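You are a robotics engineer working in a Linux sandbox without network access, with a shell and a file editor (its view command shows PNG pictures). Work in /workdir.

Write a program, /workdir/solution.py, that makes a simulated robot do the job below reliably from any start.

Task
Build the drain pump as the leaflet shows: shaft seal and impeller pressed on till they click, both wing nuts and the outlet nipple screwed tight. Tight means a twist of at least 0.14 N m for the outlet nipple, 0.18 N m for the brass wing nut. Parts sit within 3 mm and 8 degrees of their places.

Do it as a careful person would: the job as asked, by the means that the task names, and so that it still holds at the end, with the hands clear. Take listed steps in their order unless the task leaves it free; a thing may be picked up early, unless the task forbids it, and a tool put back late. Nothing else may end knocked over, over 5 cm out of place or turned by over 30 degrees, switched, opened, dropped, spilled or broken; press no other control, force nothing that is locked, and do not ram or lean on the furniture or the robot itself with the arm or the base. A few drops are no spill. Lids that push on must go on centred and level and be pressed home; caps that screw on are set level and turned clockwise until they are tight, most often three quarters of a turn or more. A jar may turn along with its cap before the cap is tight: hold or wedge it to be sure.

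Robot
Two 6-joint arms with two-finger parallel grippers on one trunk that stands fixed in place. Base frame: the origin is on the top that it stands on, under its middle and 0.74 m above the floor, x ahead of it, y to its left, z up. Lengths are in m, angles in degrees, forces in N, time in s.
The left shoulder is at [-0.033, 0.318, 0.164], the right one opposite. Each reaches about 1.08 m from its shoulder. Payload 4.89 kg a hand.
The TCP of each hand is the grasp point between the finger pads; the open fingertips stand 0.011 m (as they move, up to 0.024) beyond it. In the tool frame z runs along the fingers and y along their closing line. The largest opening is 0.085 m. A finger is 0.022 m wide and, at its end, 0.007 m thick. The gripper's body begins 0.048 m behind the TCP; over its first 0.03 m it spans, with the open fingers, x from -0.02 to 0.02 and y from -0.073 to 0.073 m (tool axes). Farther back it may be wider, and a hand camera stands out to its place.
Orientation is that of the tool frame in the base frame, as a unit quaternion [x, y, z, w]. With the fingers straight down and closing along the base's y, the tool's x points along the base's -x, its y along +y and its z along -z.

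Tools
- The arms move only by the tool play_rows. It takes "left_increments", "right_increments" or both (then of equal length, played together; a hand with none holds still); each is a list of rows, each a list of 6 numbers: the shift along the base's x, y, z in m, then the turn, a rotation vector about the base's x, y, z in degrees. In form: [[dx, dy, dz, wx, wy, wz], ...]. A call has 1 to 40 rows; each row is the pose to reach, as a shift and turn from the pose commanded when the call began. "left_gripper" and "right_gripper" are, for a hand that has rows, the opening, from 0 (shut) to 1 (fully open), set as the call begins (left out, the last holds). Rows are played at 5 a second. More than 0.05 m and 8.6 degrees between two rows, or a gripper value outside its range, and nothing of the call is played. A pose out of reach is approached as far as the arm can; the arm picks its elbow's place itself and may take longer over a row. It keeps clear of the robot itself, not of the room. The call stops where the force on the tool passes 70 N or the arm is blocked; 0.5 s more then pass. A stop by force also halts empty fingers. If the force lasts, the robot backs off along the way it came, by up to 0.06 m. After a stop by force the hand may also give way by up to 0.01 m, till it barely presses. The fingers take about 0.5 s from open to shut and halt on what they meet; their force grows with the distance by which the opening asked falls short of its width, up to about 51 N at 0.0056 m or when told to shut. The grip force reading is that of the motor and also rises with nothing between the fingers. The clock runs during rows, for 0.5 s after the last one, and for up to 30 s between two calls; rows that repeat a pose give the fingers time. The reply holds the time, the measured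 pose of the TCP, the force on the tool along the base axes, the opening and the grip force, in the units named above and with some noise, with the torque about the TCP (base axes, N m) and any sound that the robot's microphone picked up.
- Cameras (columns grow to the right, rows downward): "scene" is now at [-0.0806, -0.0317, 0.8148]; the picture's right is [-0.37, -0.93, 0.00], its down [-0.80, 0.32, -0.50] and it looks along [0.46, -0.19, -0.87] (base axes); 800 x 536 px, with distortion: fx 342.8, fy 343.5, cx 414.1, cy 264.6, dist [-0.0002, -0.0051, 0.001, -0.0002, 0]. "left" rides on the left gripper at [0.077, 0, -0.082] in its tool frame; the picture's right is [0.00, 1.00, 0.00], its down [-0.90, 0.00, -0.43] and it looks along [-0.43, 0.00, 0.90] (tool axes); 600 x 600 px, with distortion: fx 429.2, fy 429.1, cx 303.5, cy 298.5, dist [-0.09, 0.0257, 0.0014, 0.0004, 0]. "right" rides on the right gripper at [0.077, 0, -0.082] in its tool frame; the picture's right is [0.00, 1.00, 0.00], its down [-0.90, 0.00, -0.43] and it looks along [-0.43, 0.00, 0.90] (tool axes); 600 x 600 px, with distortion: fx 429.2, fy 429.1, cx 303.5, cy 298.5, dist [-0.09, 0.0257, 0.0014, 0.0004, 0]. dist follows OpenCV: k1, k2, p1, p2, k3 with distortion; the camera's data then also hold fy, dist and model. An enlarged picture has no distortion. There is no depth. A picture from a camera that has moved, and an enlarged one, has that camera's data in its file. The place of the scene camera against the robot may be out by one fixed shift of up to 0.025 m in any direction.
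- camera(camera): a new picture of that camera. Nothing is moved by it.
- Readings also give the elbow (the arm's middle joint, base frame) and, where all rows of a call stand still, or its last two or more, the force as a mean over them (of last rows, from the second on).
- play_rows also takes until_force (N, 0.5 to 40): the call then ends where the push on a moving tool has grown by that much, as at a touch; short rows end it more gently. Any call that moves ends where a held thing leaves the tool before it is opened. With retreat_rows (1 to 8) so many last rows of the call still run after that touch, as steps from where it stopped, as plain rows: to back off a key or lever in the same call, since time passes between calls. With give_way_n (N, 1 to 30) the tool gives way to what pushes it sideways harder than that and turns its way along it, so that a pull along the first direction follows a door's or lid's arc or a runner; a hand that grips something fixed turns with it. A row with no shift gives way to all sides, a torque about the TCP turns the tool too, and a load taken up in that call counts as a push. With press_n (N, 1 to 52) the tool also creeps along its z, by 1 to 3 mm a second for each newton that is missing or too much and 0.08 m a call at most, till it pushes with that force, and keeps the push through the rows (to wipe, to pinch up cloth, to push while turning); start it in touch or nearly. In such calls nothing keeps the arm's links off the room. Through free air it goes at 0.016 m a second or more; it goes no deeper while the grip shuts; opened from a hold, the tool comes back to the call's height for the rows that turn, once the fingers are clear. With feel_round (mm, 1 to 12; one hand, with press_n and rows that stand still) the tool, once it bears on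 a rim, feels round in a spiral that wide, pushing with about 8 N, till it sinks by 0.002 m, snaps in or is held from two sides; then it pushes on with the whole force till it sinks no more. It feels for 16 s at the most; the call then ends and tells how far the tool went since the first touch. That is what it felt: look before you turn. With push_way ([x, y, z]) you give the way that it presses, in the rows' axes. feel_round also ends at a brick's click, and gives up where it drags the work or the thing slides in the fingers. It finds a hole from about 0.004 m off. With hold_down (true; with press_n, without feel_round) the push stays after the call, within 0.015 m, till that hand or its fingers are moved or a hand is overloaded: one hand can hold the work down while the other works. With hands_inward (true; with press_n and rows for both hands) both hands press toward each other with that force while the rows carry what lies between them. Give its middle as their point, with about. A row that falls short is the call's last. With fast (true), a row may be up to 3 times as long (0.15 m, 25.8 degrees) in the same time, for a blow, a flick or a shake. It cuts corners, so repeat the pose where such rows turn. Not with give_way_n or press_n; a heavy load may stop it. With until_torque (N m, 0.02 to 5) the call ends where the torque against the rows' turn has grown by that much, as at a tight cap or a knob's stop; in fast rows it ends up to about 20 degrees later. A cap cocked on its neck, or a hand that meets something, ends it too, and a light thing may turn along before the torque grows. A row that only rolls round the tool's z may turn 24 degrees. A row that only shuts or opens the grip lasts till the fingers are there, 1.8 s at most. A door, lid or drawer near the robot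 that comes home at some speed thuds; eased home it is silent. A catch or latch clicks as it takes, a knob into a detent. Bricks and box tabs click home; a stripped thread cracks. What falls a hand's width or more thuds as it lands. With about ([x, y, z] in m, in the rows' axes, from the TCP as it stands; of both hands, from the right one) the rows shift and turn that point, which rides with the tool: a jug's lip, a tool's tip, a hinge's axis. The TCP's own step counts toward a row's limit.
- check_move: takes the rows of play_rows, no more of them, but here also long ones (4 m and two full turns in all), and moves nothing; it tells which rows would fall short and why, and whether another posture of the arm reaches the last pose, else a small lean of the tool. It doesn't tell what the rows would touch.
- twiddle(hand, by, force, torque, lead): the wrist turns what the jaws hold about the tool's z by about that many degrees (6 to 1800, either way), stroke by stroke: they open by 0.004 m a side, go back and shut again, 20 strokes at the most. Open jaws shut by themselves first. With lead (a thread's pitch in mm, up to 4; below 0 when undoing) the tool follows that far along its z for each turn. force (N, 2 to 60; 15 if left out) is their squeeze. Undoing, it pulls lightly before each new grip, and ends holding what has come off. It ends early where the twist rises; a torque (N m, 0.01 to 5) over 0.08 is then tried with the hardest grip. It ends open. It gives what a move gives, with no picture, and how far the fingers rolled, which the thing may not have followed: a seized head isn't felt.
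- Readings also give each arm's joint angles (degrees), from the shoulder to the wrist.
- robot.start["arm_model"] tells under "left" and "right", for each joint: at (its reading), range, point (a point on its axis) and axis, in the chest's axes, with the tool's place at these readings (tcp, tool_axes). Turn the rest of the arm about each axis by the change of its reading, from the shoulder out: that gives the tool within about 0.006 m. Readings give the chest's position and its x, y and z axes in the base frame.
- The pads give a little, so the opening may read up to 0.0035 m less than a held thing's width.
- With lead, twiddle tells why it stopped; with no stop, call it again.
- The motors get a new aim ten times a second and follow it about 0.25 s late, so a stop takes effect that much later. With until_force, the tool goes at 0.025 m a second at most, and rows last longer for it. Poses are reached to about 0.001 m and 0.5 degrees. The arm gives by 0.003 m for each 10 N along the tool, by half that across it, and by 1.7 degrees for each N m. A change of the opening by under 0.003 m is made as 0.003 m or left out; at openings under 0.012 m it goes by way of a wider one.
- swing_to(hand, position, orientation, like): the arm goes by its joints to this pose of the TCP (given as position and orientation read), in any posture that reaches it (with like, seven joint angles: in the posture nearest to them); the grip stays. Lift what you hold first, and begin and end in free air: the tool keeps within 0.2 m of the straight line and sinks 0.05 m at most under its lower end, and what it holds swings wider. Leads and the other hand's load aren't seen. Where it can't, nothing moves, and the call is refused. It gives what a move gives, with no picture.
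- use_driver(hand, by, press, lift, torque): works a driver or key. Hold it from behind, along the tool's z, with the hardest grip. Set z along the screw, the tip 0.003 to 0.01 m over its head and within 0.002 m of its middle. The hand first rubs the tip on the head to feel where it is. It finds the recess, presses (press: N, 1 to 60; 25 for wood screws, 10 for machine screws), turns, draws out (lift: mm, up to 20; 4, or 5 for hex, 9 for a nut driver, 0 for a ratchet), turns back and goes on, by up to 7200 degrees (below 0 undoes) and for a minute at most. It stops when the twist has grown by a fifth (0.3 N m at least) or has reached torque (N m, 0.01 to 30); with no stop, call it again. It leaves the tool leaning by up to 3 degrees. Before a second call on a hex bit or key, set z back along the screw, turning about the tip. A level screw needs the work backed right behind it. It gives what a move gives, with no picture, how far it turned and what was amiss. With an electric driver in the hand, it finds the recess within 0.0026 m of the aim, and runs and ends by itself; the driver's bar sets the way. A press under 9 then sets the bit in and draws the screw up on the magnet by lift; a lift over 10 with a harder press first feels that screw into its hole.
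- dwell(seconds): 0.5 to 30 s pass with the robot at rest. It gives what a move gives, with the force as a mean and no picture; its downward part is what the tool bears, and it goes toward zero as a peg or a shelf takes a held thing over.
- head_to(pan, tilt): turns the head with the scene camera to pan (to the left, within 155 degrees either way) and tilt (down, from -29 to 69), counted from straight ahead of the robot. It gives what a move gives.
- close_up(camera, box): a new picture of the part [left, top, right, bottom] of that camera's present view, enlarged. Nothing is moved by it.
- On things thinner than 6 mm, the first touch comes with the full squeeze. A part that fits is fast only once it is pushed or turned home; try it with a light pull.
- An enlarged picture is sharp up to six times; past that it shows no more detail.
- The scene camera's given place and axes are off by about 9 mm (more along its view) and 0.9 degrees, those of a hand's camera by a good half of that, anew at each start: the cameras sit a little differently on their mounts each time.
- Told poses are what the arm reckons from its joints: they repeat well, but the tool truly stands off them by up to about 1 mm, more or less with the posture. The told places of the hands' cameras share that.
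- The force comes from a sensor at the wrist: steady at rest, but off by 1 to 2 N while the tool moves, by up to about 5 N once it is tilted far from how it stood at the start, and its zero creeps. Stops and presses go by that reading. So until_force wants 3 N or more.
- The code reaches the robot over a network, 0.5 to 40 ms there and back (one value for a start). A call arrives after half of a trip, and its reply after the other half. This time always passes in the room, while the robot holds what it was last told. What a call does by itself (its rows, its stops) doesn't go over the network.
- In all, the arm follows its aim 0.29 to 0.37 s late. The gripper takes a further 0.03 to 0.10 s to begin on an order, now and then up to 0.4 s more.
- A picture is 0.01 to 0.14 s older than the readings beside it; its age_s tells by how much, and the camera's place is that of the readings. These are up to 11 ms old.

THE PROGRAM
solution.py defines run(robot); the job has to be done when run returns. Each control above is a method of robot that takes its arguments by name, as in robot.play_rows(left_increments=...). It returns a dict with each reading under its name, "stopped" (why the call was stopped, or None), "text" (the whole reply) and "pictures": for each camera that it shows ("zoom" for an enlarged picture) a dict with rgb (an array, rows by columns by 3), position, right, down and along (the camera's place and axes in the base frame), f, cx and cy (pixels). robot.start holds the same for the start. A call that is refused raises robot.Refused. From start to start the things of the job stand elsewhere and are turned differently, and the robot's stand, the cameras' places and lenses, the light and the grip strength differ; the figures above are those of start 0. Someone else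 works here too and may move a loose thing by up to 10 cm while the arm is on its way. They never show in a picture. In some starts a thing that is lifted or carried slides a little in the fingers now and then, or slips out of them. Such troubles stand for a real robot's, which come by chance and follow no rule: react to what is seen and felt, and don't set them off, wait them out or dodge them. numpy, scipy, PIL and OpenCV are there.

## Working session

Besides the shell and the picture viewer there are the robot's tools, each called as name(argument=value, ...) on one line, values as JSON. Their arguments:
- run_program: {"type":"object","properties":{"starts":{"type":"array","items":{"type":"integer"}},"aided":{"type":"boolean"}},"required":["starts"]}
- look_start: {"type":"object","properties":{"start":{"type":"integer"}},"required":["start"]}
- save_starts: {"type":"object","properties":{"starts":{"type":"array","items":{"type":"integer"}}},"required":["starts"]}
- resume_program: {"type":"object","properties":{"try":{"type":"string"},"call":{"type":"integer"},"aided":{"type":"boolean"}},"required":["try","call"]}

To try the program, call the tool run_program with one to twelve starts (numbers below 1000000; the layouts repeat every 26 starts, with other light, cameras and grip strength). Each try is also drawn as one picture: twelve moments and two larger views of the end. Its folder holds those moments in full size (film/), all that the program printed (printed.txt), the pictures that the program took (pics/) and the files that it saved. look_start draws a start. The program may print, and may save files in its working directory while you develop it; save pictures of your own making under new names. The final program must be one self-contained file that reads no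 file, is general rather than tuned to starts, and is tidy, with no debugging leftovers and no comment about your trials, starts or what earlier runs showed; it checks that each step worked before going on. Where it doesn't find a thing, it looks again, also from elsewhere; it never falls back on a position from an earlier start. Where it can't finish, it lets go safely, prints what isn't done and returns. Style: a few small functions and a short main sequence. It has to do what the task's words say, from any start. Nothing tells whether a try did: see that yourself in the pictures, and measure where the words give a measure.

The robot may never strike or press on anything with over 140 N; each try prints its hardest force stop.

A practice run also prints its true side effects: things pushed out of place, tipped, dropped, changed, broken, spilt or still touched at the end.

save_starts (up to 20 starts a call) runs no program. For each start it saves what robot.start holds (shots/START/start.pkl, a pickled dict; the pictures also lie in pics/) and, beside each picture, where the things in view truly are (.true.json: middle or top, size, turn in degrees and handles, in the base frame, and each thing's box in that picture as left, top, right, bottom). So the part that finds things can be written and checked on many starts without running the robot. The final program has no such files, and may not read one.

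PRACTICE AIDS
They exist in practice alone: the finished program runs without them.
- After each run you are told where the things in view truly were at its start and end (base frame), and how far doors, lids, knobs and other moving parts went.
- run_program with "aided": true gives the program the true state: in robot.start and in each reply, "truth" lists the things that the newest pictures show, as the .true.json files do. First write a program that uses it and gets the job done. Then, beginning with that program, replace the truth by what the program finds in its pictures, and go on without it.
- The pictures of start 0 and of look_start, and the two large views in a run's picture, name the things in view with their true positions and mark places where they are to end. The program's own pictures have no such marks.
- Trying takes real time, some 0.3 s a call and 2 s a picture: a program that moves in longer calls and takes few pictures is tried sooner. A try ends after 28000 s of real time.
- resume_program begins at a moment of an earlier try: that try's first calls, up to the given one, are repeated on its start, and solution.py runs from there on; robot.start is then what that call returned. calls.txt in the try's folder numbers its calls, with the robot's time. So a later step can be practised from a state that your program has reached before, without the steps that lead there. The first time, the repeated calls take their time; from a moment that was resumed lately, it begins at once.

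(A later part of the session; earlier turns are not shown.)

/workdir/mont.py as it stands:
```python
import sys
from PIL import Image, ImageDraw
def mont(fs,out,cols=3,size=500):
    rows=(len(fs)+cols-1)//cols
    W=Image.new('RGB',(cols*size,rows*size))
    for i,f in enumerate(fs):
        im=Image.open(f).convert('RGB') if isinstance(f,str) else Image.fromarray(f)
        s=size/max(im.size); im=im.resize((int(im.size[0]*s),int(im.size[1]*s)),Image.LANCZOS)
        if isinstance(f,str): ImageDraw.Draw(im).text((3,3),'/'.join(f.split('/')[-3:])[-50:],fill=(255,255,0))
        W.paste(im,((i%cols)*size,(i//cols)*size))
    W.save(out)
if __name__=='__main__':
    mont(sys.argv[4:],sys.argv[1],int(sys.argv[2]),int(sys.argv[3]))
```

```bash
cd /workdir; ls runs | tail -30
```

```text
017_start7
018_start7
019_start7
020_start7
021_start7
022_start7
023_start7
024_start7
025_start7
026_start0
026_start10
026_start11
026_start21
026_start3
026_start8
027_start7
028_start7
029_start7
030_start26
030_start27
030_start28
030_start29
030_start30
030_start31
030_start32
030_start34
030_start35
030_start36
030_start37
030_start38
```

```bash
cd /workdir; for s in 28 30 32 38; do echo == $s; awk '/^STEP 7/{p=1} /^STEP 8/{p=0} p' runs/030_start$s*/log.txt | head -22 | cut -c1-190; done
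```

```text
== 28
STEP 7 lay the ring round the boss call 181 t=316 cpu=55
   track board True (235.0 -61.9 0.0 | -43.9 lean 0.0) share 0.81 o033_board
   track ring True (184.6 -12.8 19.0 | -0.0 lean 0.0) share 0.91 o034_ring
   track ring True (184.6 -12.8 19.0 | 0.0 lean 0.0) share 0.77 o035_ring
  r:reach_rou #188 t=325 (203.1 -31.1 46.7 | -135.0 lean 0.2) w=22.4 g=0 F=[-0.2 -0.1  0.3] T=[ 0.01 -0.05  0.03]  
  r:reach_rou #189 t=326 (203.0 -30.8 43.6 | -135.0 lean 0.2) w=22.4 g=0 F=[0.2 0.  0.5] T=[-0.02  0.02  0.01]  
  r:take    #191 t=330 (202.0 -31.0 93.9 | -135.0 lean 0.2) w=6.8 g=37 F=[0.6 0.4 0.5] T=[-0.07  0.05  0.  ]  
   holds ring True (183.6 -13.3 70.2 | 0.1 lean 0.0) share 0.62 o036_held hold (18.4 -17.7 23.7 | -135.0 lean 0.2)
  r:follow  #194 t=335 (328.1 -322.4 149.6 | -42.9 lean 0.3) w=0.0 g=31 F=[ 0.7  0.1 -0.1] T=[-0.02  0.09  0.01] stopped in row 16 (right hand): the held thing left the tool; the commanded p
TROUBLE the right arm was stopped on its way: stopped in row 16 (right hand): the held thing left the tool; the commanded pose is now the measured one ['lay_ring', 'line_up', 'hover', 'go', 
  r:recover #195 t=337 (327.7 -322.2 199.6 | -43.1 lean 0.2) w=0.0 g=31 F=[ 0.2 -0.3 -0.2] T=[ 0.03  0.02 -0.01]  
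   holds ring False (310.6 -341.3 168.6 | 91.9 lean 0.4) share 0.18 o037_held hold (18.4 -17.7 23.7 | -135.0 lean 0.2)
  r:release #198 t=340 (328.3 -321.2 249.8 | -43.1 lean 0.2) w=22.0 g=0 F=[ 0.4 -0.2  0.1] T=[ 0.    0.03 -0.01]  
  l:recover #201 t=346 (-146.5 163.8 419.4 | 75.3 lean 0.2) w=85.1 g=0 F=[-0.3 -1.1 -0.2] T=[ 0.18 -0.07  0.  ]  
   align motor 4 views (310.7 -341.3 0.0 | -43.4 lean 0.0) share 0.89 o038_cal mount [-3.09  2.17 -9.35  0.07  0.49  0.09]
   track ring False (234.9 -330.5 19.0 | 0.0 lean 0.0) share 0.37 o039_ring
TROUBLE the ring was not where it had been seen ['lay_ring', 'fetch', 'make_handy', 'relocate', 'take', 'look_over']
  r:recover #222 t=398 (156.8 -256.5 305.4 | 135.2 lean 0.2) w=85.1 g=0 F=[0.2 0.3 1. ] T=[-0.05  0.01 -0.01]  
  l:recover #223 t=399 (50.5 89.6 420.3 | 111.9 lean 0.2) w=22.4 g=0 F=[-0.9 -0.6 -0.5] T=[ 0.09 -0.17  0.  ]  
   track ring False (239.7 -330.5 19.0 | 0.0 lean 0.0) share 0.26 o040_ring
TROUBLE the ring was not where it had been seen ['lay_ring', 'fetch', 'make_handy', 'relocate', 'take', 'look_over']
  r:recover #230 t=413 (178.6 -240.6 305.5 | 119.7 lean 0.2) w=85.1 g=0 F=[ 0.2 -0.2  0.4] T=[ 0.    0.   -0.02]  
== 30
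STEP 7 lay the ring round the boss call 133 t=188 cpu=35
   track ring True (-47.5 -217.4 19.0 | -0.0 lean 0.0) share 0.93 o032_ring
   track ring True (-47.5 -217.5 19.0 | -0.0 lean 0.0) share 0.83 o033_ring
  r:reach_rou #141 t=199 (-29.9 -197.9 47.8 | -45.2 lean 12.0) w=22.1 g=0 F=[-0.3 -0.2  1. ] T=[ 0.05 -0.02  0.02]  
  r:reach_rou #142 t=200 (-29.1 -198.9 45.5 | -45.2 lean 12.0) w=22.1 g=0 F=[-0.8  0.4  0.8] T=[-0.03 -0.1   0.03]  
  r:take    #144 t=204 (-37.3 -191.7 94.5 | -45.1 lean 12.0) w=4.3 g=41 F=[ 0.1  0.4 -0.6] T=[-0.07  0.01 -0.03]  
   holds ring True (-56.7 -208.5 70.0 | 0.0 lean 0.0) share 0.69 o034_held hold (19.4 16.8 24.5 | -45.1 lean 12.0)
   holds ring True (110.2 120.3 24.8 | -119.9 lean 1.6) share 0.56 o035_held hold (19.1 16.8 24.8 | -45.2 lean 13.6)
  r:set_down #150 t=214 (114.9 95.3 32.7 | -165.2 lean 13.5) w=4.3 g=41 F=[ 0.1 -1.3  1.4] T=[ 0.2  -0.04 -0.03]  
  r:lower   #151 t=215 (115.1 95.2 28.1 | -165.2 lean 13.5) w=4.0 g=41 F=[-1.  -0.8  1.2] T=[ 0.15 -0.12 -0.02] stopped in row 5 (right hand): the force on the tool changed by as much as was
  r:release #153 t=219 (125.9 98.8 76.7 | -165.2 lean 13.5) w=22.1 g=0 F=[ 0.1 -1.  -0.6] T=[ 0.14  0.01 -0.05]  
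   track ring True (110.7 120.9 0.0 | -120.0 lean 0.0) share 0.93 o036_ring
   track ring True (110.7 121.0 0.0 | -120.0 lean 0.0) share 0.73 o037_ring
  r:reach_rou #159 t=223 (117.2 96.2 27.6 | -165.1 lean 0.3) w=22.1 g=0 F=[-0.2 -0.7  0.8] T=[ 0.1  -0.03  0.02]  
  r:reach_rou #160 t=224 (117.2 96.3 24.8 | -165.1 lean 0.2) w=22.1 g=0 F=[-0.8 -0.9  0.9] T=[ 0.12 -0.11  0.  ]  
  r:take    #162 t=228 (117.0 96.0 74.9 | -165.1 lean 0.2) w=6.9 g=45 F=[ 0.7 -0.4  0.2] T=[ 0.06  0.09 -0.01]  
   holds ring True (110.0 120.1 51.0 | -120.1 lean 0.0) share 0.85 o038_held hold (17.4 18.2 23.9 | -45.0 lean 0.2)
   holds ring True (215.7 2.0 125.7 | 154.0 lean 0.0) share 0.86 o039_held hold (17.3 18.0 23.6 | -45.0 lean 0.1)
   track motor True (215.8 2.9 0.0 | 108.7 lean 0.0) share 0.91 o040_pump
  r:line_up #169 t=235 (192.0 -5.2 126.5 | 108.4 lean 0.1) w=6.9 g=45 F=[-0.1 -0.6  0.9] T=[ 0.08 -0.01  0.02]  
   holds ring True (215.5 3.1 102.8 | 153.4 lean 0.0) share 0.83 o041_held hold (17.4 17.9 23.7 | -45.0 lean 0.1)
   track motor True (215.9 3.0 0.0 | 108.7 lean 0.0) share 0.93 o042_pump
== 32
STEP 7 lay the ring round the boss call 116 t=165 cpu=30
   track ball False (251.4 -72.2 0.0 | -0.0 lean 0.0) share 0.00 o025_ball
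   track ring True (150.8 -84.7 19.0 | 5.0 lean 0.0) share 0.92 o026_ring
   track ring True (150.8 -84.7 19.0 | 5.0 lean 0.0) share 0.77 o027_ring
  r:reach_rou #123 t=173 (165.6 -105.5 46.9 | -145.1 lean 0.2) w=22.4 g=0 F=[-0.2  0.1  0.5] T=[-0.02 -0.04  0.  ]  
  r:reach_rou #124 t=174 (165.6 -105.5 43.8 | -145.1 lean 0.1) w=22.4 g=0 F=[0.2 0.  0.3] T=[0.   0.03 0.02]  
  r:take    #126 t=177 (165.4 -105.6 93.2 | -144.6 lean 0.1) w=6.8 g=40 F=[-0.2 -0.5 -0.1] T=[ 0.07 -0.04 -0.02]  
   holds ring True (150.2 -85.3 68.3 | 5.3 lean 2.1) share 0.51 o028_held hold (14.1 -21.4 24.6 | -150.0 lean 2.1)
   holds ring True (297.1 -252.0 125.7 | -81.2 lean 0.0) share 0.56 o029_held hold (14.1 -21.3 24.6 | -149.9 lean 1.8)
   track motor True (298.0 -251.8 0.0 | 128.8 lean 0.0) share 0.94 o030_pump
  r:line_up #133 t=184 (279.4 -269.4 127.6 | 128.4 lean 1.8) w=6.8 g=40 F=[0.  0.  0.7] T=[-0.01 -0.01  0.01]  
   holds ring True (298.1 -252.2 103.3 | -81.6 lean 0.0) share 0.55 o031_held hold (14.3 -21.0 24.3 | -150.0 lean 1.8)
   track motor True (297.8 -251.9 0.0 | 128.8 lean 0.0) share 0.95 o032_pump
  r:line_up #137 t=186 (279.7 -268.5 122.1 | 128.9 lean 1.8) w=6.8 g=39 F=[0.2 0.1 1. ] T=[-0.03  0.02  0.01]  
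  r:release #139 t=189 (279.7 -269.7 171.7 | 128.9 lean 1.8) w=22.1 g=0 F=[ 0.2 -0.2 -0.1] T=[0.01 0.03 0.01]  
   sits ring False (298.1 -251.8 65.7 | 128.8 lean 0.5) share 0.49 o033_sits
TROUBLE the ring does not lie round the boss ['lay_ring']
  r:recover #141 t=190 (280.0 -270.7 199.8 | 128.9 lean 1.8) w=22.1 g=0 F=[0.1 0.  0.3] T=[-0.01  0.02 -0.01]  
  l:recover #142 t=191 (361.6 285.7 420.0 | 180.0 lean 0.0) w=85.3 g=0 F=[ 0.9  0.4 -0.2] T=[-0.02  0.1   0.02]  
TROUBLE found no ring ['lay_ring', 'fetch', 'make_handy']
  r:recover #143 t=192 (280.0 -270.7 199.8 | 128.9 lean 1.8) w=22.1 g=0 F=[ 0.  -0.2  0.3] T=[ 0.01  0.   -0.01]  
  l:recover #144 t=193 (361.6 285.7 420.0 | 180.0 lean 0.0) w=85.3 g=0 F=[ 1.   0.1 -0.5] T=[0.03 0.11 0.02]  
== 38
STEP 7 lay the ring round the boss call 145 t=265 cpu=44
   track ring True (159.2 -190.3 19.0 | 5.0 lean 0.0) share 0.99 o026_ring
   track ring True (159.2 -190.3 19.0 | 5.0 lean 0.0) share 0.72 o027_ring
  r:reach_rou #152 t=274 (169.9 -167.1 46.7 | -25.0 lean 0.1) w=22.4 g=0 F=[ 0.5 -0.7 -0.3] T=[0.12 0.09 0.01]  
  r:reach_rou #153 t=275 (170.0 -167.1 43.7 | -25.0 lean 0.1) w=22.4 g=0 F=[ 0.5 -0.6 -0.1] T=[0.09 0.11 0.01]  
  r:take    #155 t=278 (169.9 -167.2 93.6 | -25.0 lean 0.1) w=6.8 g=39 F=[ 0.4 -0.4 -0.5] T=[0.07 0.06 0.01]  
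   holds ring True (159.4 -190.3 68.3 | 5.1 lean 0.0) share 0.58 o028_held hold (12.5 22.1 25.3 | -30.0 lean 0.1)
   holds ring True (230.7 119.6 125.0 | -74.2 lean 0.0) share 0.65 o029_held hold (12.2 22.2 25.6 | -30.1 lean 0.3)
   track motor True (230.7 119.0 0.0 | 75.8 lean 0.0) share 0.87 o030_pump
  r:line_up #162 t=285 (255.0 112.7 128.9 | -104.2 lean 0.3) w=6.8 g=38 F=[ 0.  -0.5 -0.1] T=[0.09 0.02 0.  ]  
   holds ring True (230.6 117.9 104.4 | -74.2 lean 0.0) share 0.80 o031_held hold (11.7 22.0 24.5 | -30.0 lean 0.3)
   track motor True (230.7 119.3 0.0 | 75.8 lean 0.0) share 0.87 o032_pump
  r:line_up #166 t=287 (255.6 113.6 121.5 | -104.2 lean 0.3) w=6.8 g=38 F=[ 0.  -0.6  0. ] T=[0.08 0.02 0.  ]  
  r:release #168 t=290 (255.4 114.1 172.2 | -104.2 lean 0.3) w=22.0 g=0 F=[ 0.6 -0.6 -0.3] T=[0.11 0.09 0.01]  
   sits ring False (230.3 119.4 65.7 | 75.8 lean 0.2) share 0.29 o033_sits
TROUBLE the ring does not lie round the boss ['lay_ring']
  r:recover #170 t=292 (255.4 113.9 200.0 | -104.2 lean 0.3) w=22.0 g=0 F=[ 0.2 -1.  -0.2] T=[0.15 0.05 0.01]  
  l:recover #171 t=293 (-147.7 163.3 419.7 | 75.5 lean 0.1) w=68.4 g=0 F=[ 0.1 -0.2 -0.1] T=[0.02 0.   0.02]  
TROUBLE found no ring ['lay_ring', 'fetch', 'make_handy']
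  r:recover #172 t=294 (255.4 113.9 199.8 | -104.2 lean 0.3) w=22.0 g=0 F=[ 0.1 -0.9 -0.3] T=[0.14 0.04 0.02]  
  l:recover #173 t=295 (-147.7 163.3 419.7 | 75.5 lean 0.1) w=68.4 g=0 F=[ 0.2 -0.1  0. ] T=[0.02 0.02 0.03]  
TROUBLE found no ring ['lay_ring', 'fetch', 'make_handy']
```

```bash
cd /workdir; for s in 28 30; do echo == $s; awk '/^STEP 3/{p=1} /^STEP 4/{p=0} p' runs/030_start$s*/log.txt | head -32 | cut -c1-170; done; grep -l "left the tool" runs/030*/log.txt; ls runs/030_start28 | grep -v "^o0" | head -30
```

```text
== 28
STEP 3 put the seal on call 52 t=137 cpu=47
   track ball True (70.0 -277.3 0.0 | 5.0 lean 0.0) share 1.00 o002_ball
   track seal True (16.0 -223.8 0.0 | 0.0 lean 0.0) share 0.76 o003_seal
   track seal True (16.0 -223.8 0.0 | 0.0 lean 0.0) share 0.70 o004_seal
  r:reach_rou #61 t=152 (11.9 -219.3 32.9 | 135.2 lean 24.1) w=33.6 g=0 F=[-0.3  0.4  0. ] T=[-0.06 -0.04  0.  ]  
  r:reach_rou #62 t=153 (12.3 -220.3 29.7 | 135.2 lean 24.1) w=33.6 g=0 F=[-0.1  0.4 -0.2] T=[-0.07 -0.04  0.01]  
  r:take    #64 t=156 (-1.5 -206.0 75.3 | 135.3 lean 23.6) w=18.8 g=0 F=[-0.4 -0.4  0.1] T=[ 0.05 -0.05  0.02]  
   holds seal False (2.0 -209.7 37.8 | 0.1 lean 1.0) share 0.10 o005_held hold (-3.7 3.7 30.4 | 135.0 lean 24.0)
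TROUBLE the seal slipped from the fingers ['lay_on_shaft', 'fetch', 'make_handy', 'relocate', 'take']
  r:recover #66 t=159 (-39.6 -166.9 200.3 | 135.3 lean 23.6) w=18.8 g=0 F=[-0.5 -0.5 -0.1] T=[ 0.05 -0.09  0.03]  
   holds seal False (-36.2 -170.4 162.9 | 0.3 lean 0.5) share 0.10 o006_held hold (-3.7 3.7 30.4 | 135.0 lean 24.0)
  r:release #69 t=163 (-54.1 -152.3 245.9 | 135.3 lean 24.1) w=33.6 g=0 F=[0.2 0.  0.3] T=[-0.01  0.02 -0.02]  
  l:recover #72 t=168 (179.7 112.1 420.1 | 135.0 lean 0.3) w=85.1 g=0 F=[-0.3 -0.4  0.5] T=[ 0.08 -0.06  0.  ]  
   track seal True (16.4 -223.1 0.0 | 0.0 lean 0.0) share 0.77 o007_seal
   track seal True (16.3 -223.1 0.0 | 0.0 lean 0.0) share 0.78 o008_seal
  r:reach_rou #79 t=176 (11.9 -217.8 33.2 | 135.1 lean 24.1) w=34.4 g=0 F=[-0.3  0.3  0.4] T=[-0.05 -0.04  0.02]  
  r:reach_rou #80 t=177 (12.4 -219.2 30.1 | 135.1 lean 24.1) w=34.4 g=0 F=[-0.1 -0.6  0.7] T=[0.09 0.01 0.04]  
  r:take    #82 t=180 (-1.4 -204.9 75.4 | 134.6 lean 24.0) w=18.4 g=1 F=[ 0.1  0.4 -0.1] T=[-0.08 -0.02 -0.01]  
   holds seal True (2.4 -208.6 45.8 | -0.2 lean 0.0) share 0.72 o009_held hold (-3.8 3.7 29.6 | 134.8 lean 24.0)
   holds seal True (170.3 119.5 25.2 | 119.5 lean 0.0) share 0.74 o010_held hold (-3.5 3.5 29.5 | 134.9 lean 24.3)
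  r:set_down #89 t=193 (168.5 115.0 37.2 | -105.1 lean 24.4) w=18.4 g=1 F=[-0.5 -0.6  0.3] T=[ 0.   -0.04 -0.01]  
  r:lower   #90 t=195 (168.3 114.9 27.0 | -105.2 lean 24.4) w=18.4 g=1 F=[-0.1  0.4  1.8] T=[-0.11 -0.01 -0.01]  
  r:release #92 t=198 (163.2 95.2 72.3 | -105.2 lean 24.4) w=34.4 g=0 F=[-0.6  0.7 -0.4] T=[-0.13 -0.07 -0.04]  
   track ring True (185.5 -13.8 19.0 | 0.0 lean 0.0) share 0.92 o011_ring
   track seal True (169.8 120.3 0.0 | 120.0 lean 0.0) share 0.92 o012_seal
   track seal True (169.8 120.3 0.0 | 120.0 lean 0.0) share 0.81 o013_seal
  r:reach_rou #100 t=211 (170.6 120.3 30.6 | -164.9 lean 0.3) w=34.4 g=0 F=[0.1 0.5 0.8] T=[-0.09  0.02  0.01]  
  r:reach_rou #101 t=212 (170.7 120.0 27.3 | -164.9 lean 0.4) w=34.4 g=0 F=[1.1 0.2 0.1] T=[-0.06  0.15  0.02]  
  r:take    #103 t=216 (170.3 120.0 77.5 | -165.4 lean 0.4) w=19.6 g=3 F=[ 0.  -1.   0.4] T=[0.13 0.   0.  ]  
   holds seal True (170.0 120.2 50.2 | 119.6 lean 0.0) share 0.80 o014_held hold (-0.3 -0.1 27.3 | 75.0 lean 0.4)
   holds seal True (309.9 -341.8 125.1 | -63.1 lean 0.0) share 0.79 o015_held hold (0.1 0.6 28.1 | 75.0 lean 0.7)
   track motor True (311.5 -341.5 0.0 | -43.3 lean 0.0) share 0.87 o016_pump
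== 30
STEP 3 put the seal on call 31 t=66 cpu=26
   track nut True (193.6 140.1 0.0 | 39.8 lean 0.0) share 0.69 o002_nut
   track housing True (28.5 137.2 0.0 | -116.7 lean 0.0) share 0.53 o003_housing
   track nipple True (124.5 213.4 0.0 | -0.0 lean 0.0) share 0.94 o004_nipple
   track seal True (131.5 116.5 0.0 | -0.0 lean 0.0) share 0.95 o005_seal
   track seal True (131.5 116.5 0.0 | -0.0 lean 0.0) share 0.78 o006_seal
  r:reach_rou #38 t=74 (131.5 116.3 31.9 | 165.2 lean 0.1) w=34.0 g=0 F=[ 0.1 -0.4  0.9] T=[0.06 0.02 0.01]  
  r:reach_rou #39 t=75 (131.7 116.1 28.8 | 165.2 lean 0.1) w=34.0 g=0 F=[0.7 0.2 1.2] T=[-0.03  0.1   0.  ]  
  r:take    #41 t=78 (131.1 116.7 78.5 | 165.2 lean 0.1) w=18.8 g=0 F=[-0.7 -1.   0.2] T=[ 0.14 -0.1  -0.02]  
   holds seal False (131.1 116.6 43.5 | 0.2 lean 0.1) share 0.00 o007_held hold (0.0 -0.0 28.0 | 165.0 lean 0.0)
TROUBLE the seal slipped from the fingers ['lay_on_shaft', 'fetch', 'take']
  r:recover #43 t=81 (131.2 116.9 200.2 | 165.2 lean 0.1) w=18.8 g=0 F=[-0.2 -0.4  0.7] T=[ 0.06 -0.02 -0.02]  
   holds seal False (131.1 116.9 165.0 | 0.2 lean 0.3) share 0.07 o008_held hold (0.0 -0.0 28.0 | 165.0 lean 0.0)
  r:release #46 t=85 (131.2 117.0 250.5 | 165.1 lean 0.1) w=34.0 g=0 F=[ 0.2 -0.4 -0.5] T=[ 0.05  0.03 -0.02]  
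  l:recover #49 t=93 (-158.7 205.4 442.7 | 60.1 lean 0.3) w=85.1 g=0 F=[-0.5 -0.7 -0.7] T=[ 0.11 -0.08  0.  ]  
   track seal True (131.5 115.8 0.0 | -0.0 lean 0.0) share 0.92 o009_seal
   track seal True (131.5 115.9 0.0 | 0.0 lean 0.0) share 0.69 o010_seal
  r:reach_rou #55 t=98 (131.0 115.8 31.2 | -105.2 lean 0.1) w=33.7 g=0 F=[-0.3 -0.2  0.1] T=[ 0.04 -0.03  0.02]  
  r:reach_rou #56 t=99 (131.2 115.6 28.1 | -105.2 lean 0.1) w=33.7 g=0 F=[-0.4 -0.4  0.3] T=[ 0.06 -0.05  0.01]  
  r:take    #58 t=103 (131.4 115.7 78.4 | -105.2 lean 0.1) w=18.8 g=0 F=[-0.7 -0.9 -0.2] T=[ 0.13 -0.09 -0.02]  
   holds seal True (131.1 116.1 50.5 | -0.2 lean 0.0) share 0.71 o011_held hold (0.3 -0.4 27.9 | -105.0 lean 0.1)
   holds seal True (215.9 3.3 126.5 | 18.7 lean 0.0) share 0.66 o012_held hold (0.2 -0.2 27.5 | -105.0 lean 0.2)
   track motor True (215.9 2.8 0.0 | 108.6 lean 0.0) share 0.95 o013_pump
  r:line_up #65 t=108 (215.7 2.3 128.7 | -86.3 lean 0.3) w=18.8 g=1 F=[-0.1 -0.7  0.4] T=[0.1  0.   0.01]  
   holds seal True (215.3 2.3 101.2 | 18.7 lean 0.0) share 0.66 o014_held hold (0.4 -0.1 27.5 | -105.0 lean 0.3)
   track motor True (215.9 2.7 0.0 | 108.7 lean 0.0) share 0.96 o015_pump
  r:line_up #69 t=110 (216.9 2.9 123.7 | -86.3 lean 0.3) w=18.8 g=0 F=[-0.7 -0.7  0.4] T=[ 0.1  -0.1   0.01]  
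  r:lower   #70 t=113 (216.4 3.2 99.2 | -86.3 lean 0.1) w=18.5 g=0 F=[ 0.  -0.2  1.2] T=[0.02 0.02 0.01] stopped in row 12 (right hand): the force on the tool changed by 
  r:release #72 t=116 (216.5 3.1 149.1 | -86.3 lean 0.2) w=33.7 g=0 F=[-1.1 -0.3  0.3] T=[ 0.03 -0.15 -0.01]  
  r:attempt #73 t=117 (216.5 3.1 148.9 | -86.3 lean 0.1) w=33.7 g=0 F=[-0.8 -0.6  0.4] T=[ 0.09 -0.11 -0.01]  
runs/030_start28/log.txt
runs/030_start30/log.txt
calls.txt
film
film.png
log.txt
pics
printed.txt
solution.py
state00.pkl
state01.pkl
state02.pkl
state03.pkl
state04.pkl
state05.pkl
state06.pkl
state07.pkl
```

```bash
cd /workdir; for d in runs/030_start*; do echo == $d; grep -A1 -E "^  [lr]:take" $d/log.txt | grep -v "^--" | paste - - | sed -E 's/ +/ /g' | awk '{for(i=1;i<=NF;i++){if($i~/^w=/)w=$i; if($i~/^g=/)g=$i; if($i=="holds"){n=$(i+1);ok=$(i+2)} if($i=="share")s=$(i+1)} printf "%s %s %s %s %s; ", n,w,g,ok,s}'; echo; done
```

```text
== runs/030_start26
seal w=19.6 g=4 True 0.74; seal w=18.9 g=1 True 0.78; 
== runs/030_start27
seal w=19.2 g=3 True 0.72; impeller w=41.5 g=41 True 0.87; impeller w=41.5 g=41 True 0.80; ring w=6.8 g=40 True 0.76; housing w=28.8 g=41 True 0.74; nut w=14.9 g=41 True 0.80; nut w=14.9 g=41 True 0.95; ball w=16.1 g=2 True 1.00; nipple w=17.7 g=41 True 0.85; nipple w=18.0 g=41 True 0.93; 
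== runs/030_start28
seal w=18.8 g=0 False 0.10; seal w=18.4 g=1 True 0.72; seal w=19.6 g=3 True 0.80; impeller w=41.6 g=38 True 0.72; impeller w=41.6 g=38 True 0.81; ring w=6.8 g=37 True 0.62; 
== runs/030_start29

== runs/030_start30
seal w=18.8 g=0 False 0.00; seal w=18.8 g=0 True 0.71; impeller w=41.6 g=44 True 0.79; impeller w=41.6 g=44 True 0.80; ring w=4.3 g=41 True 0.69; ring w=6.9 g=45 True 0.85; 
== runs/030_start31
motor w=46.6 g=44 True 0.84; seal w=18.9 g=1 True 0.79; impeller w=41.4 g=44 True 0.74; impeller w=41.4 g=44 True 0.85; ring w=4.4 g=40 False 0.17; 
== runs/030_start32
seal w=19.0 g=2 True 0.74; impeller w=41.5 g=40 True 0.86; impeller w=41.5 g=40 True 0.88; ring w=6.8 g=40 True 0.51; 
== runs/030_start34

== runs/030_start35
seal w=19.2 g=3 True 0.69; impeller w=41.6 g=44 True 0.90; ring w=6.8 g=44 True 0.58; housing w=30.0 g=45 True 0.85; nut w=14.8 g=45 True 0.86; nut w=14.8 g=45 True 0.93; ball w=16.0 g=2 True 0.92; ball w=16.0 g=3 True 1.00; nipple w=17.9 g=44 True 0.78; 
== runs/030_start36
seal w=19.6 g=2 True 0.67; impeller w=41.5 g=44 True 0.78; ring w=4.8 g=41 False 0.21; 
== runs/030_start37

== runs/030_start38
motor w=46.7 g=39 True 0.75; seal w=19.6 g=4 True 0.90; impeller w=41.6 g=38 True 0.78; ring w=6.8 g=39 True 0.58; 
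```

```bash
cd /workdir; cat runs/030_start30/printed.txt | head -30; awk '/^STEP 7/{p=1} /^STEP 8/{p=0} p' runs/030_start30/log.txt | sed -n 23,30p | cut -c1-220;  for s in 31 36; do echo == $s; awk '/^STEP 7/{p=1} /^STEP 8/{p=0} p' runs/030_start$s*/log.txt | head -12 | cut -c1-190; done
```

```text
Gave up: found no ring. Not done: lay the ring round the boss; put the housing on; start the first wing nut; run the first wing nut down; start the second wing nut; run the second wing nut down; tight END t=252 pics=66 cpu=37 ['3:the seal slipped from the fingers', '7:the ring does not lie round the boss', '7:found no ring', '7:found no ring', '7:found no ring', '7:found no ring']
  r:line_up #173 t=237 (191.9 -4.9 121.7 | 108.4 lean 0.1) w=0.0 g=36 F=[-0.6 -1.1  0.4] T=[ 0.15 -0.08  0.02] stopped in row 2 (right hand): the held thing left the tool; the commanded pose is now the measured  heard: t
  r:release #175 t=240 (192.0 -5.2 171.5 | 108.4 lean 0.1) w=22.1 g=0 F=[-0.2 -1.  -0.2] T=[ 0.14 -0.04 -0.01]  
   sits ring False (215.7 2.8 65.8 | 108.7 lean 0.3) share 0.32 o043_sits
TROUBLE the ring does not lie round the boss ['lay_ring']
  r:recover #177 t=242 (191.5 -5.6 199.9 | 108.4 lean 0.1) w=22.1 g=0 F=[-1.  -0.4  0.1] T=[ 0.07 -0.14 -0.01]  
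  l:recover #178 t=243 (-158.7 205.4 442.7 | 60.1 lean 0.3) w=85.1 g=0 F=[-0.6 -0.7 -0.6] T=[ 0.11 -0.09  0.01]  
TROUBLE found no ring ['lay_ring', 'fetch', 'make_handy']
  r:recover #179 t=244 (191.6 -5.5 199.9 | 108.4 lean 0.1) w=22.1 g=0 F=[-1.1 -0.2 -0.1] T=[ 0.03 -0.16 -0.01]  
== 31
STEP 7 lay the ring round the boss call 137 t=215 cpu=32
   track ring True (95.7 -199.1 19.0 | -0.0 lean 0.0) share 0.95 o031_ring
   track ring True (95.7 -199.1 19.0 | -0.0 lean 0.0) share 0.91 o032_ring
  r:reach_rou #145 t=225 (71.5 -191.5 47.9 | 75.1 lean 12.1) w=22.6 g=0 F=[-0.4 -0.2  1. ] T=[ 0.06 -0.06  0.03]  
  r:reach_rou #146 t=226 (70.7 -192.9 45.1 | 75.1 lean 11.6) w=22.6 g=0 F=[-1.5 -2.   7.5] T=[ 0.03 -0.16  0.02]  
  r:take    #148 t=229 (73.5 -182.1 94.5 | 75.1 lean 11.6) w=4.4 g=40 F=[ 0.  -0.2  0.1] T=[ 0.03  0.   -0.01]  
   holds ring False (98.1 -188.8 62.3 | 0.1 lean 0.2) share 0.17 o033_held hold (-24.6 6.7 26.4 | 75.0 lean 12.0)
TROUBLE the ring slipped from the fingers ['lay_ring', 'fetch', 'make_handy', 'relocate', 'take']
  r:recover #150 t=232 (79.0 -161.5 199.8 | 75.1 lean 11.6) w=4.4 g=40 F=[-0.1 -0.1  0.1] T=[ 0.02 -0.02  0.  ]  
   holds ring False (103.8 -168.1 167.8 | -0.1 lean 0.8) share 0.20 o034_held hold (-24.6 6.7 26.4 | 75.0 lean 12.0)
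  r:release #153 t=235 (82.0 -151.6 248.4 | 75.1 lean 11.6) w=21.8 g=0 F=[-0.1 -0.8  0. ] T=[ 0.11 -0.04 -0.01]  
  l:recover #156 t=240 (-73.4 118.2 420.1 | 90.2 lean 0.5) w=85.1 g=0 F=[ 0.1  0.2 -1. ] T=[-0.02  0.02 -0.04]  
== 36
STEP 7 lay the ring round the boss call 99 t=140 cpu=24
   track board True (9.7 -203.2 0.0 | 53.3 lean 0.0) share 0.45 o021_board
   track ring True (-33.4 -262.1 19.0 | -0.0 lean 0.0) share 0.91 o022_ring
   track ring True (-33.5 -262.1 19.0 | 0.0 lean 0.0) share 0.75 o023_ring
  r:reach_rou #108 t=154 (-57.5 -267.8 47.9 | 105.1 lean 12.3) w=22.1 g=0 F=[ 0.3 -0.5  1.3] T=[0.11 0.02 0.05]  
  r:reach_rou #109 t=155 (-57.3 -268.1 45.6 | 105.1 lean 12.3) w=22.1 g=0 F=[ 0.8 -0.6  1.4] T=[0.14 0.09 0.02]  
  r:take    #111 t=158 (-59.6 -258.7 94.3 | 105.1 lean 12.0) w=4.8 g=41 F=[ 0.3 -0.5  0. ] T=[0.05 0.01 0.03]  
   holds ring False (-35.0 -252.7 60.8 | 0.0 lean 0.5) share 0.21 o024_held hold (-24.7 -6.5 26.4 | 105.0 lean 12.0)
TROUBLE the ring slipped from the fingers ['lay_ring', 'fetch', 'make_handy', 'relocate', 'take']
  r:recover #113 t=162 (-64.7 -236.2 200.2 | 105.1 lean 12.2) w=4.8 g=41 F=[ 0.3 -0.4  0.3] T=[0.07 0.03 0.05]  
   holds ring False (-40.1 -230.3 166.5 | 0.1 lean 0.6) share 0.17 o025_held hold (-24.7 -6.5 26.4 | 105.0 lean 12.0)
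  r:release #116 t=165 (-67.7 -226.4 249.1 | 105.1 lean 12.2) w=22.1 g=0 F=[ 0.2 -0.1  0.3] T=[0.02 0.04 0.03]  
```

```bash
cd /workdir; R=runs/030_start38; python3 mont.py v/m1.png 3 520 $R/o026_ring.jpg $R/o027_ring.jpg $R/o028_held.jpg $R/o031_held.jpg $R/o033_sits.jpg runs/030_start32/o033_sits.jpg
```

```text
(no output)
```

View /workdir/v/m1.png

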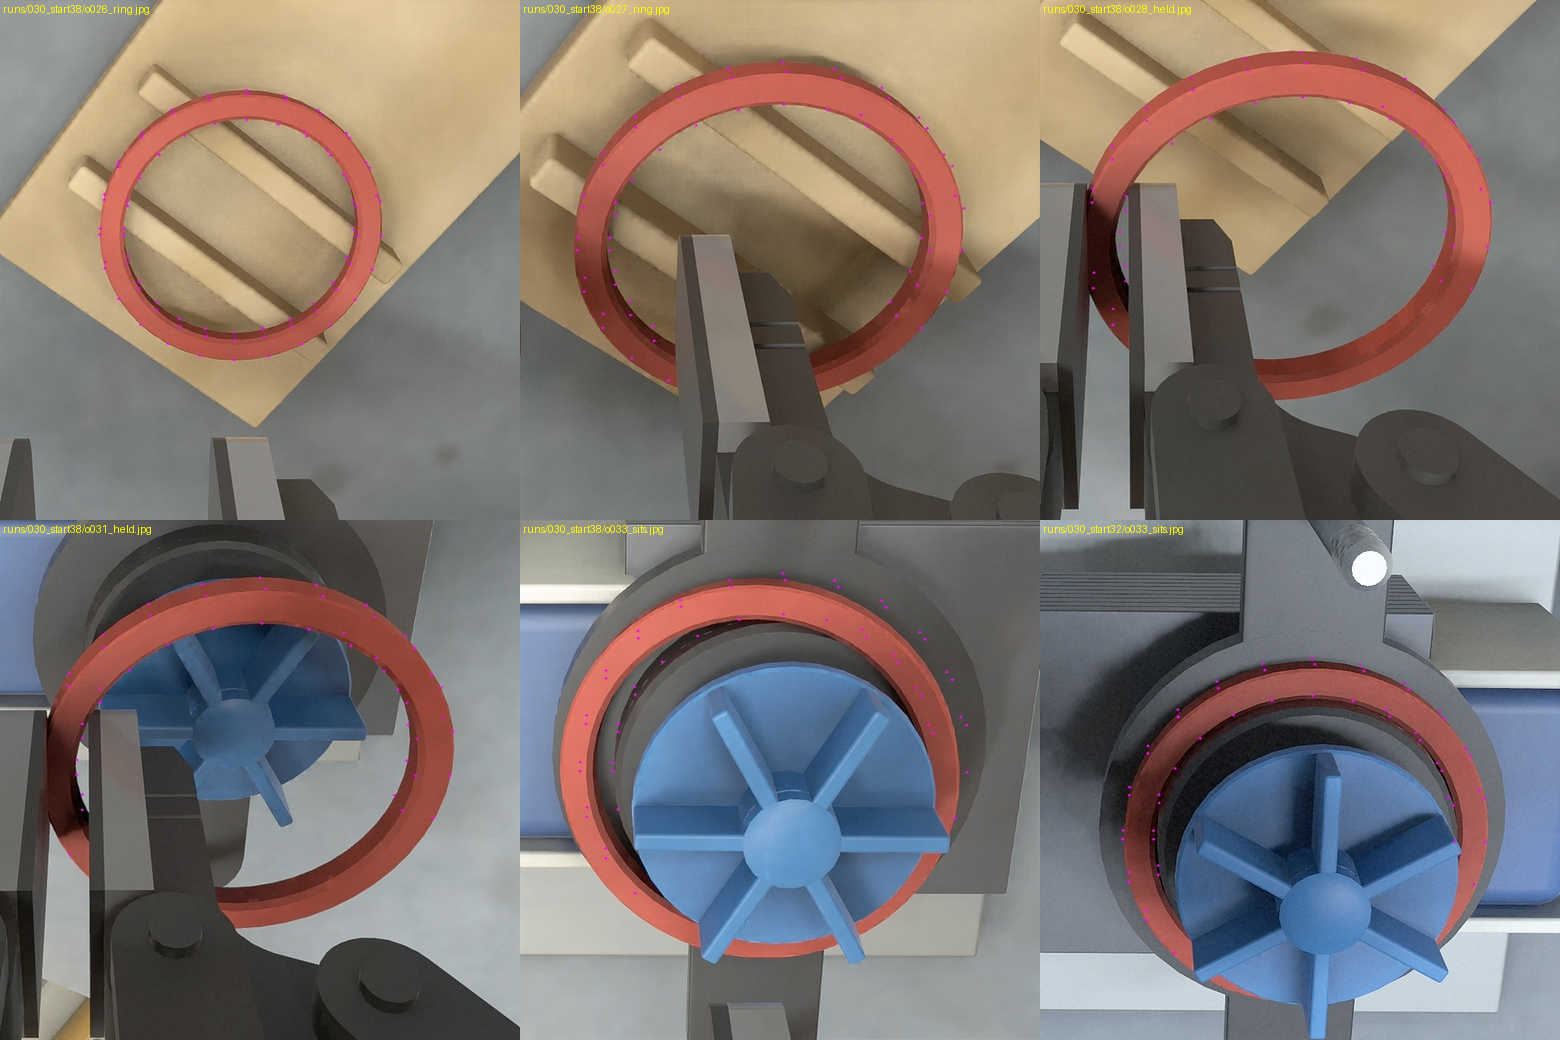

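```bash
cd /workdir; cat > dev/holds.py <<'E'
import re,sys,glob
for d in sorted(glob.glob('runs/%s*'%sys.argv[1])):
    out=[];cur=None
    for l in open(d+'/log.txt'):
        if re.match(r'  [lr]:take',l): cur=[]; out.append(cur)
        m=re.match(r'   holds (\w+) (\w+) .*hold \((\S+) (\S+) (\S+) \| (\S+) lean (\S+)\)',l)
        if m and cur is not None: cur.append(m.groups())
    print(d[5:],'; '.join(c[0][0][:4]+' '+'/'.join((x[4] if x[1]=='True' else 'X') for x in c) for c in out if c))
E
python3 dev/holds.py 030; python3 dev/holds.py 027; grep -h -i "heard" runs/030_start{28,30}/log.txt | cut -c1-60,170-260
```

```text
030_start26 seal 29.9/30.0; seal 27.8/27.9/27.8
030_start27 seal 28.2/28.0/28.0; impe 26.4/25.9; impe 25.1/25.2/25.1; ring 23.6/24.0/23.8; hous 59.8/59.7/59.8; nut 25.6/24.3/24.6; nut 25.6/25.2/25.0; ball 26.2/26.3/26.0; nipp 43.1/43.2; nipp 41.0/41.4/41.1/X
030_start28 seal X/X; seal 29.6/29.5; seal 27.3/28.1/28.2; impe 26.2/26.7; impe 24.4/24.5/24.1; ring 23.7/X
030_start29 
030_start30 seal X/X; seal 27.9/27.5/27.5; impe 26.2/30.7; impe 24.4/27.1/27.5; ring 24.5/24.8; ring 23.9/23.6/23.7
030_start31 moto 88.8/88.6; seal 29.0/28.6/29.7; impe 26.8/27.7; impe 25.1/25.2/25.2; ring X/X
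030_start32 seal 28.1/27.6/27.8; impe 26.0/26.1; impe 24.4/24.6/24.8; ring 24.6/24.6/24.3
030_start34 
030_start35 seal 27.8/27.8/27.9; impe 24.3/24.1/24.5; ring 23.9/24.0/24.2; hous 58.7/58.7/58.7; nut 26.4/26.1/26.6; nut 26.0/26.2/26.1; ball 28.9/28.3; ball 26.0/25.6/25.2; nipp 41.2/41.0/40.9
030_start36 seal 28.0/27.8/28.2; impe 25.4/25.1/25.1; ring X/X
030_start37 
030_start38 moto 88.0/87.9; seal 28.7/28.7/28.2; impe 25.1/24.9/24.8; ring 25.3/25.6/24.5
027_start7 seal 28.6/28.7/28.8; impe 24.7/24.8/24.9; ring 25.6/25.7/25.5; hous 59.4/59.1/58.9; nut 26.1/26.1/26.5; nut 26.0/26.3/26.4; ball 26.4/26.8/26.4
  r:press_hom #126 t=245 (311.8 -340.8 107.4 | -3.2 lean 0.3
  r:press_hom #179 t=314 (312.6 -341.0 121.0 | 116.8 lean 0.
  r:press_hom #79 t=125 (215.6 2.8 107.6 | -91.5 lean 0.2) w
  r:press_hom #131 t=186 (216.5 3.0 120.6 | -101.2 lean 0.0)
  r:line_up #173 t=237 (191.9 -4.9 121.7 | 108.4 lean 0.1) wl; the commanded pose is now the measured  heard: thud
```

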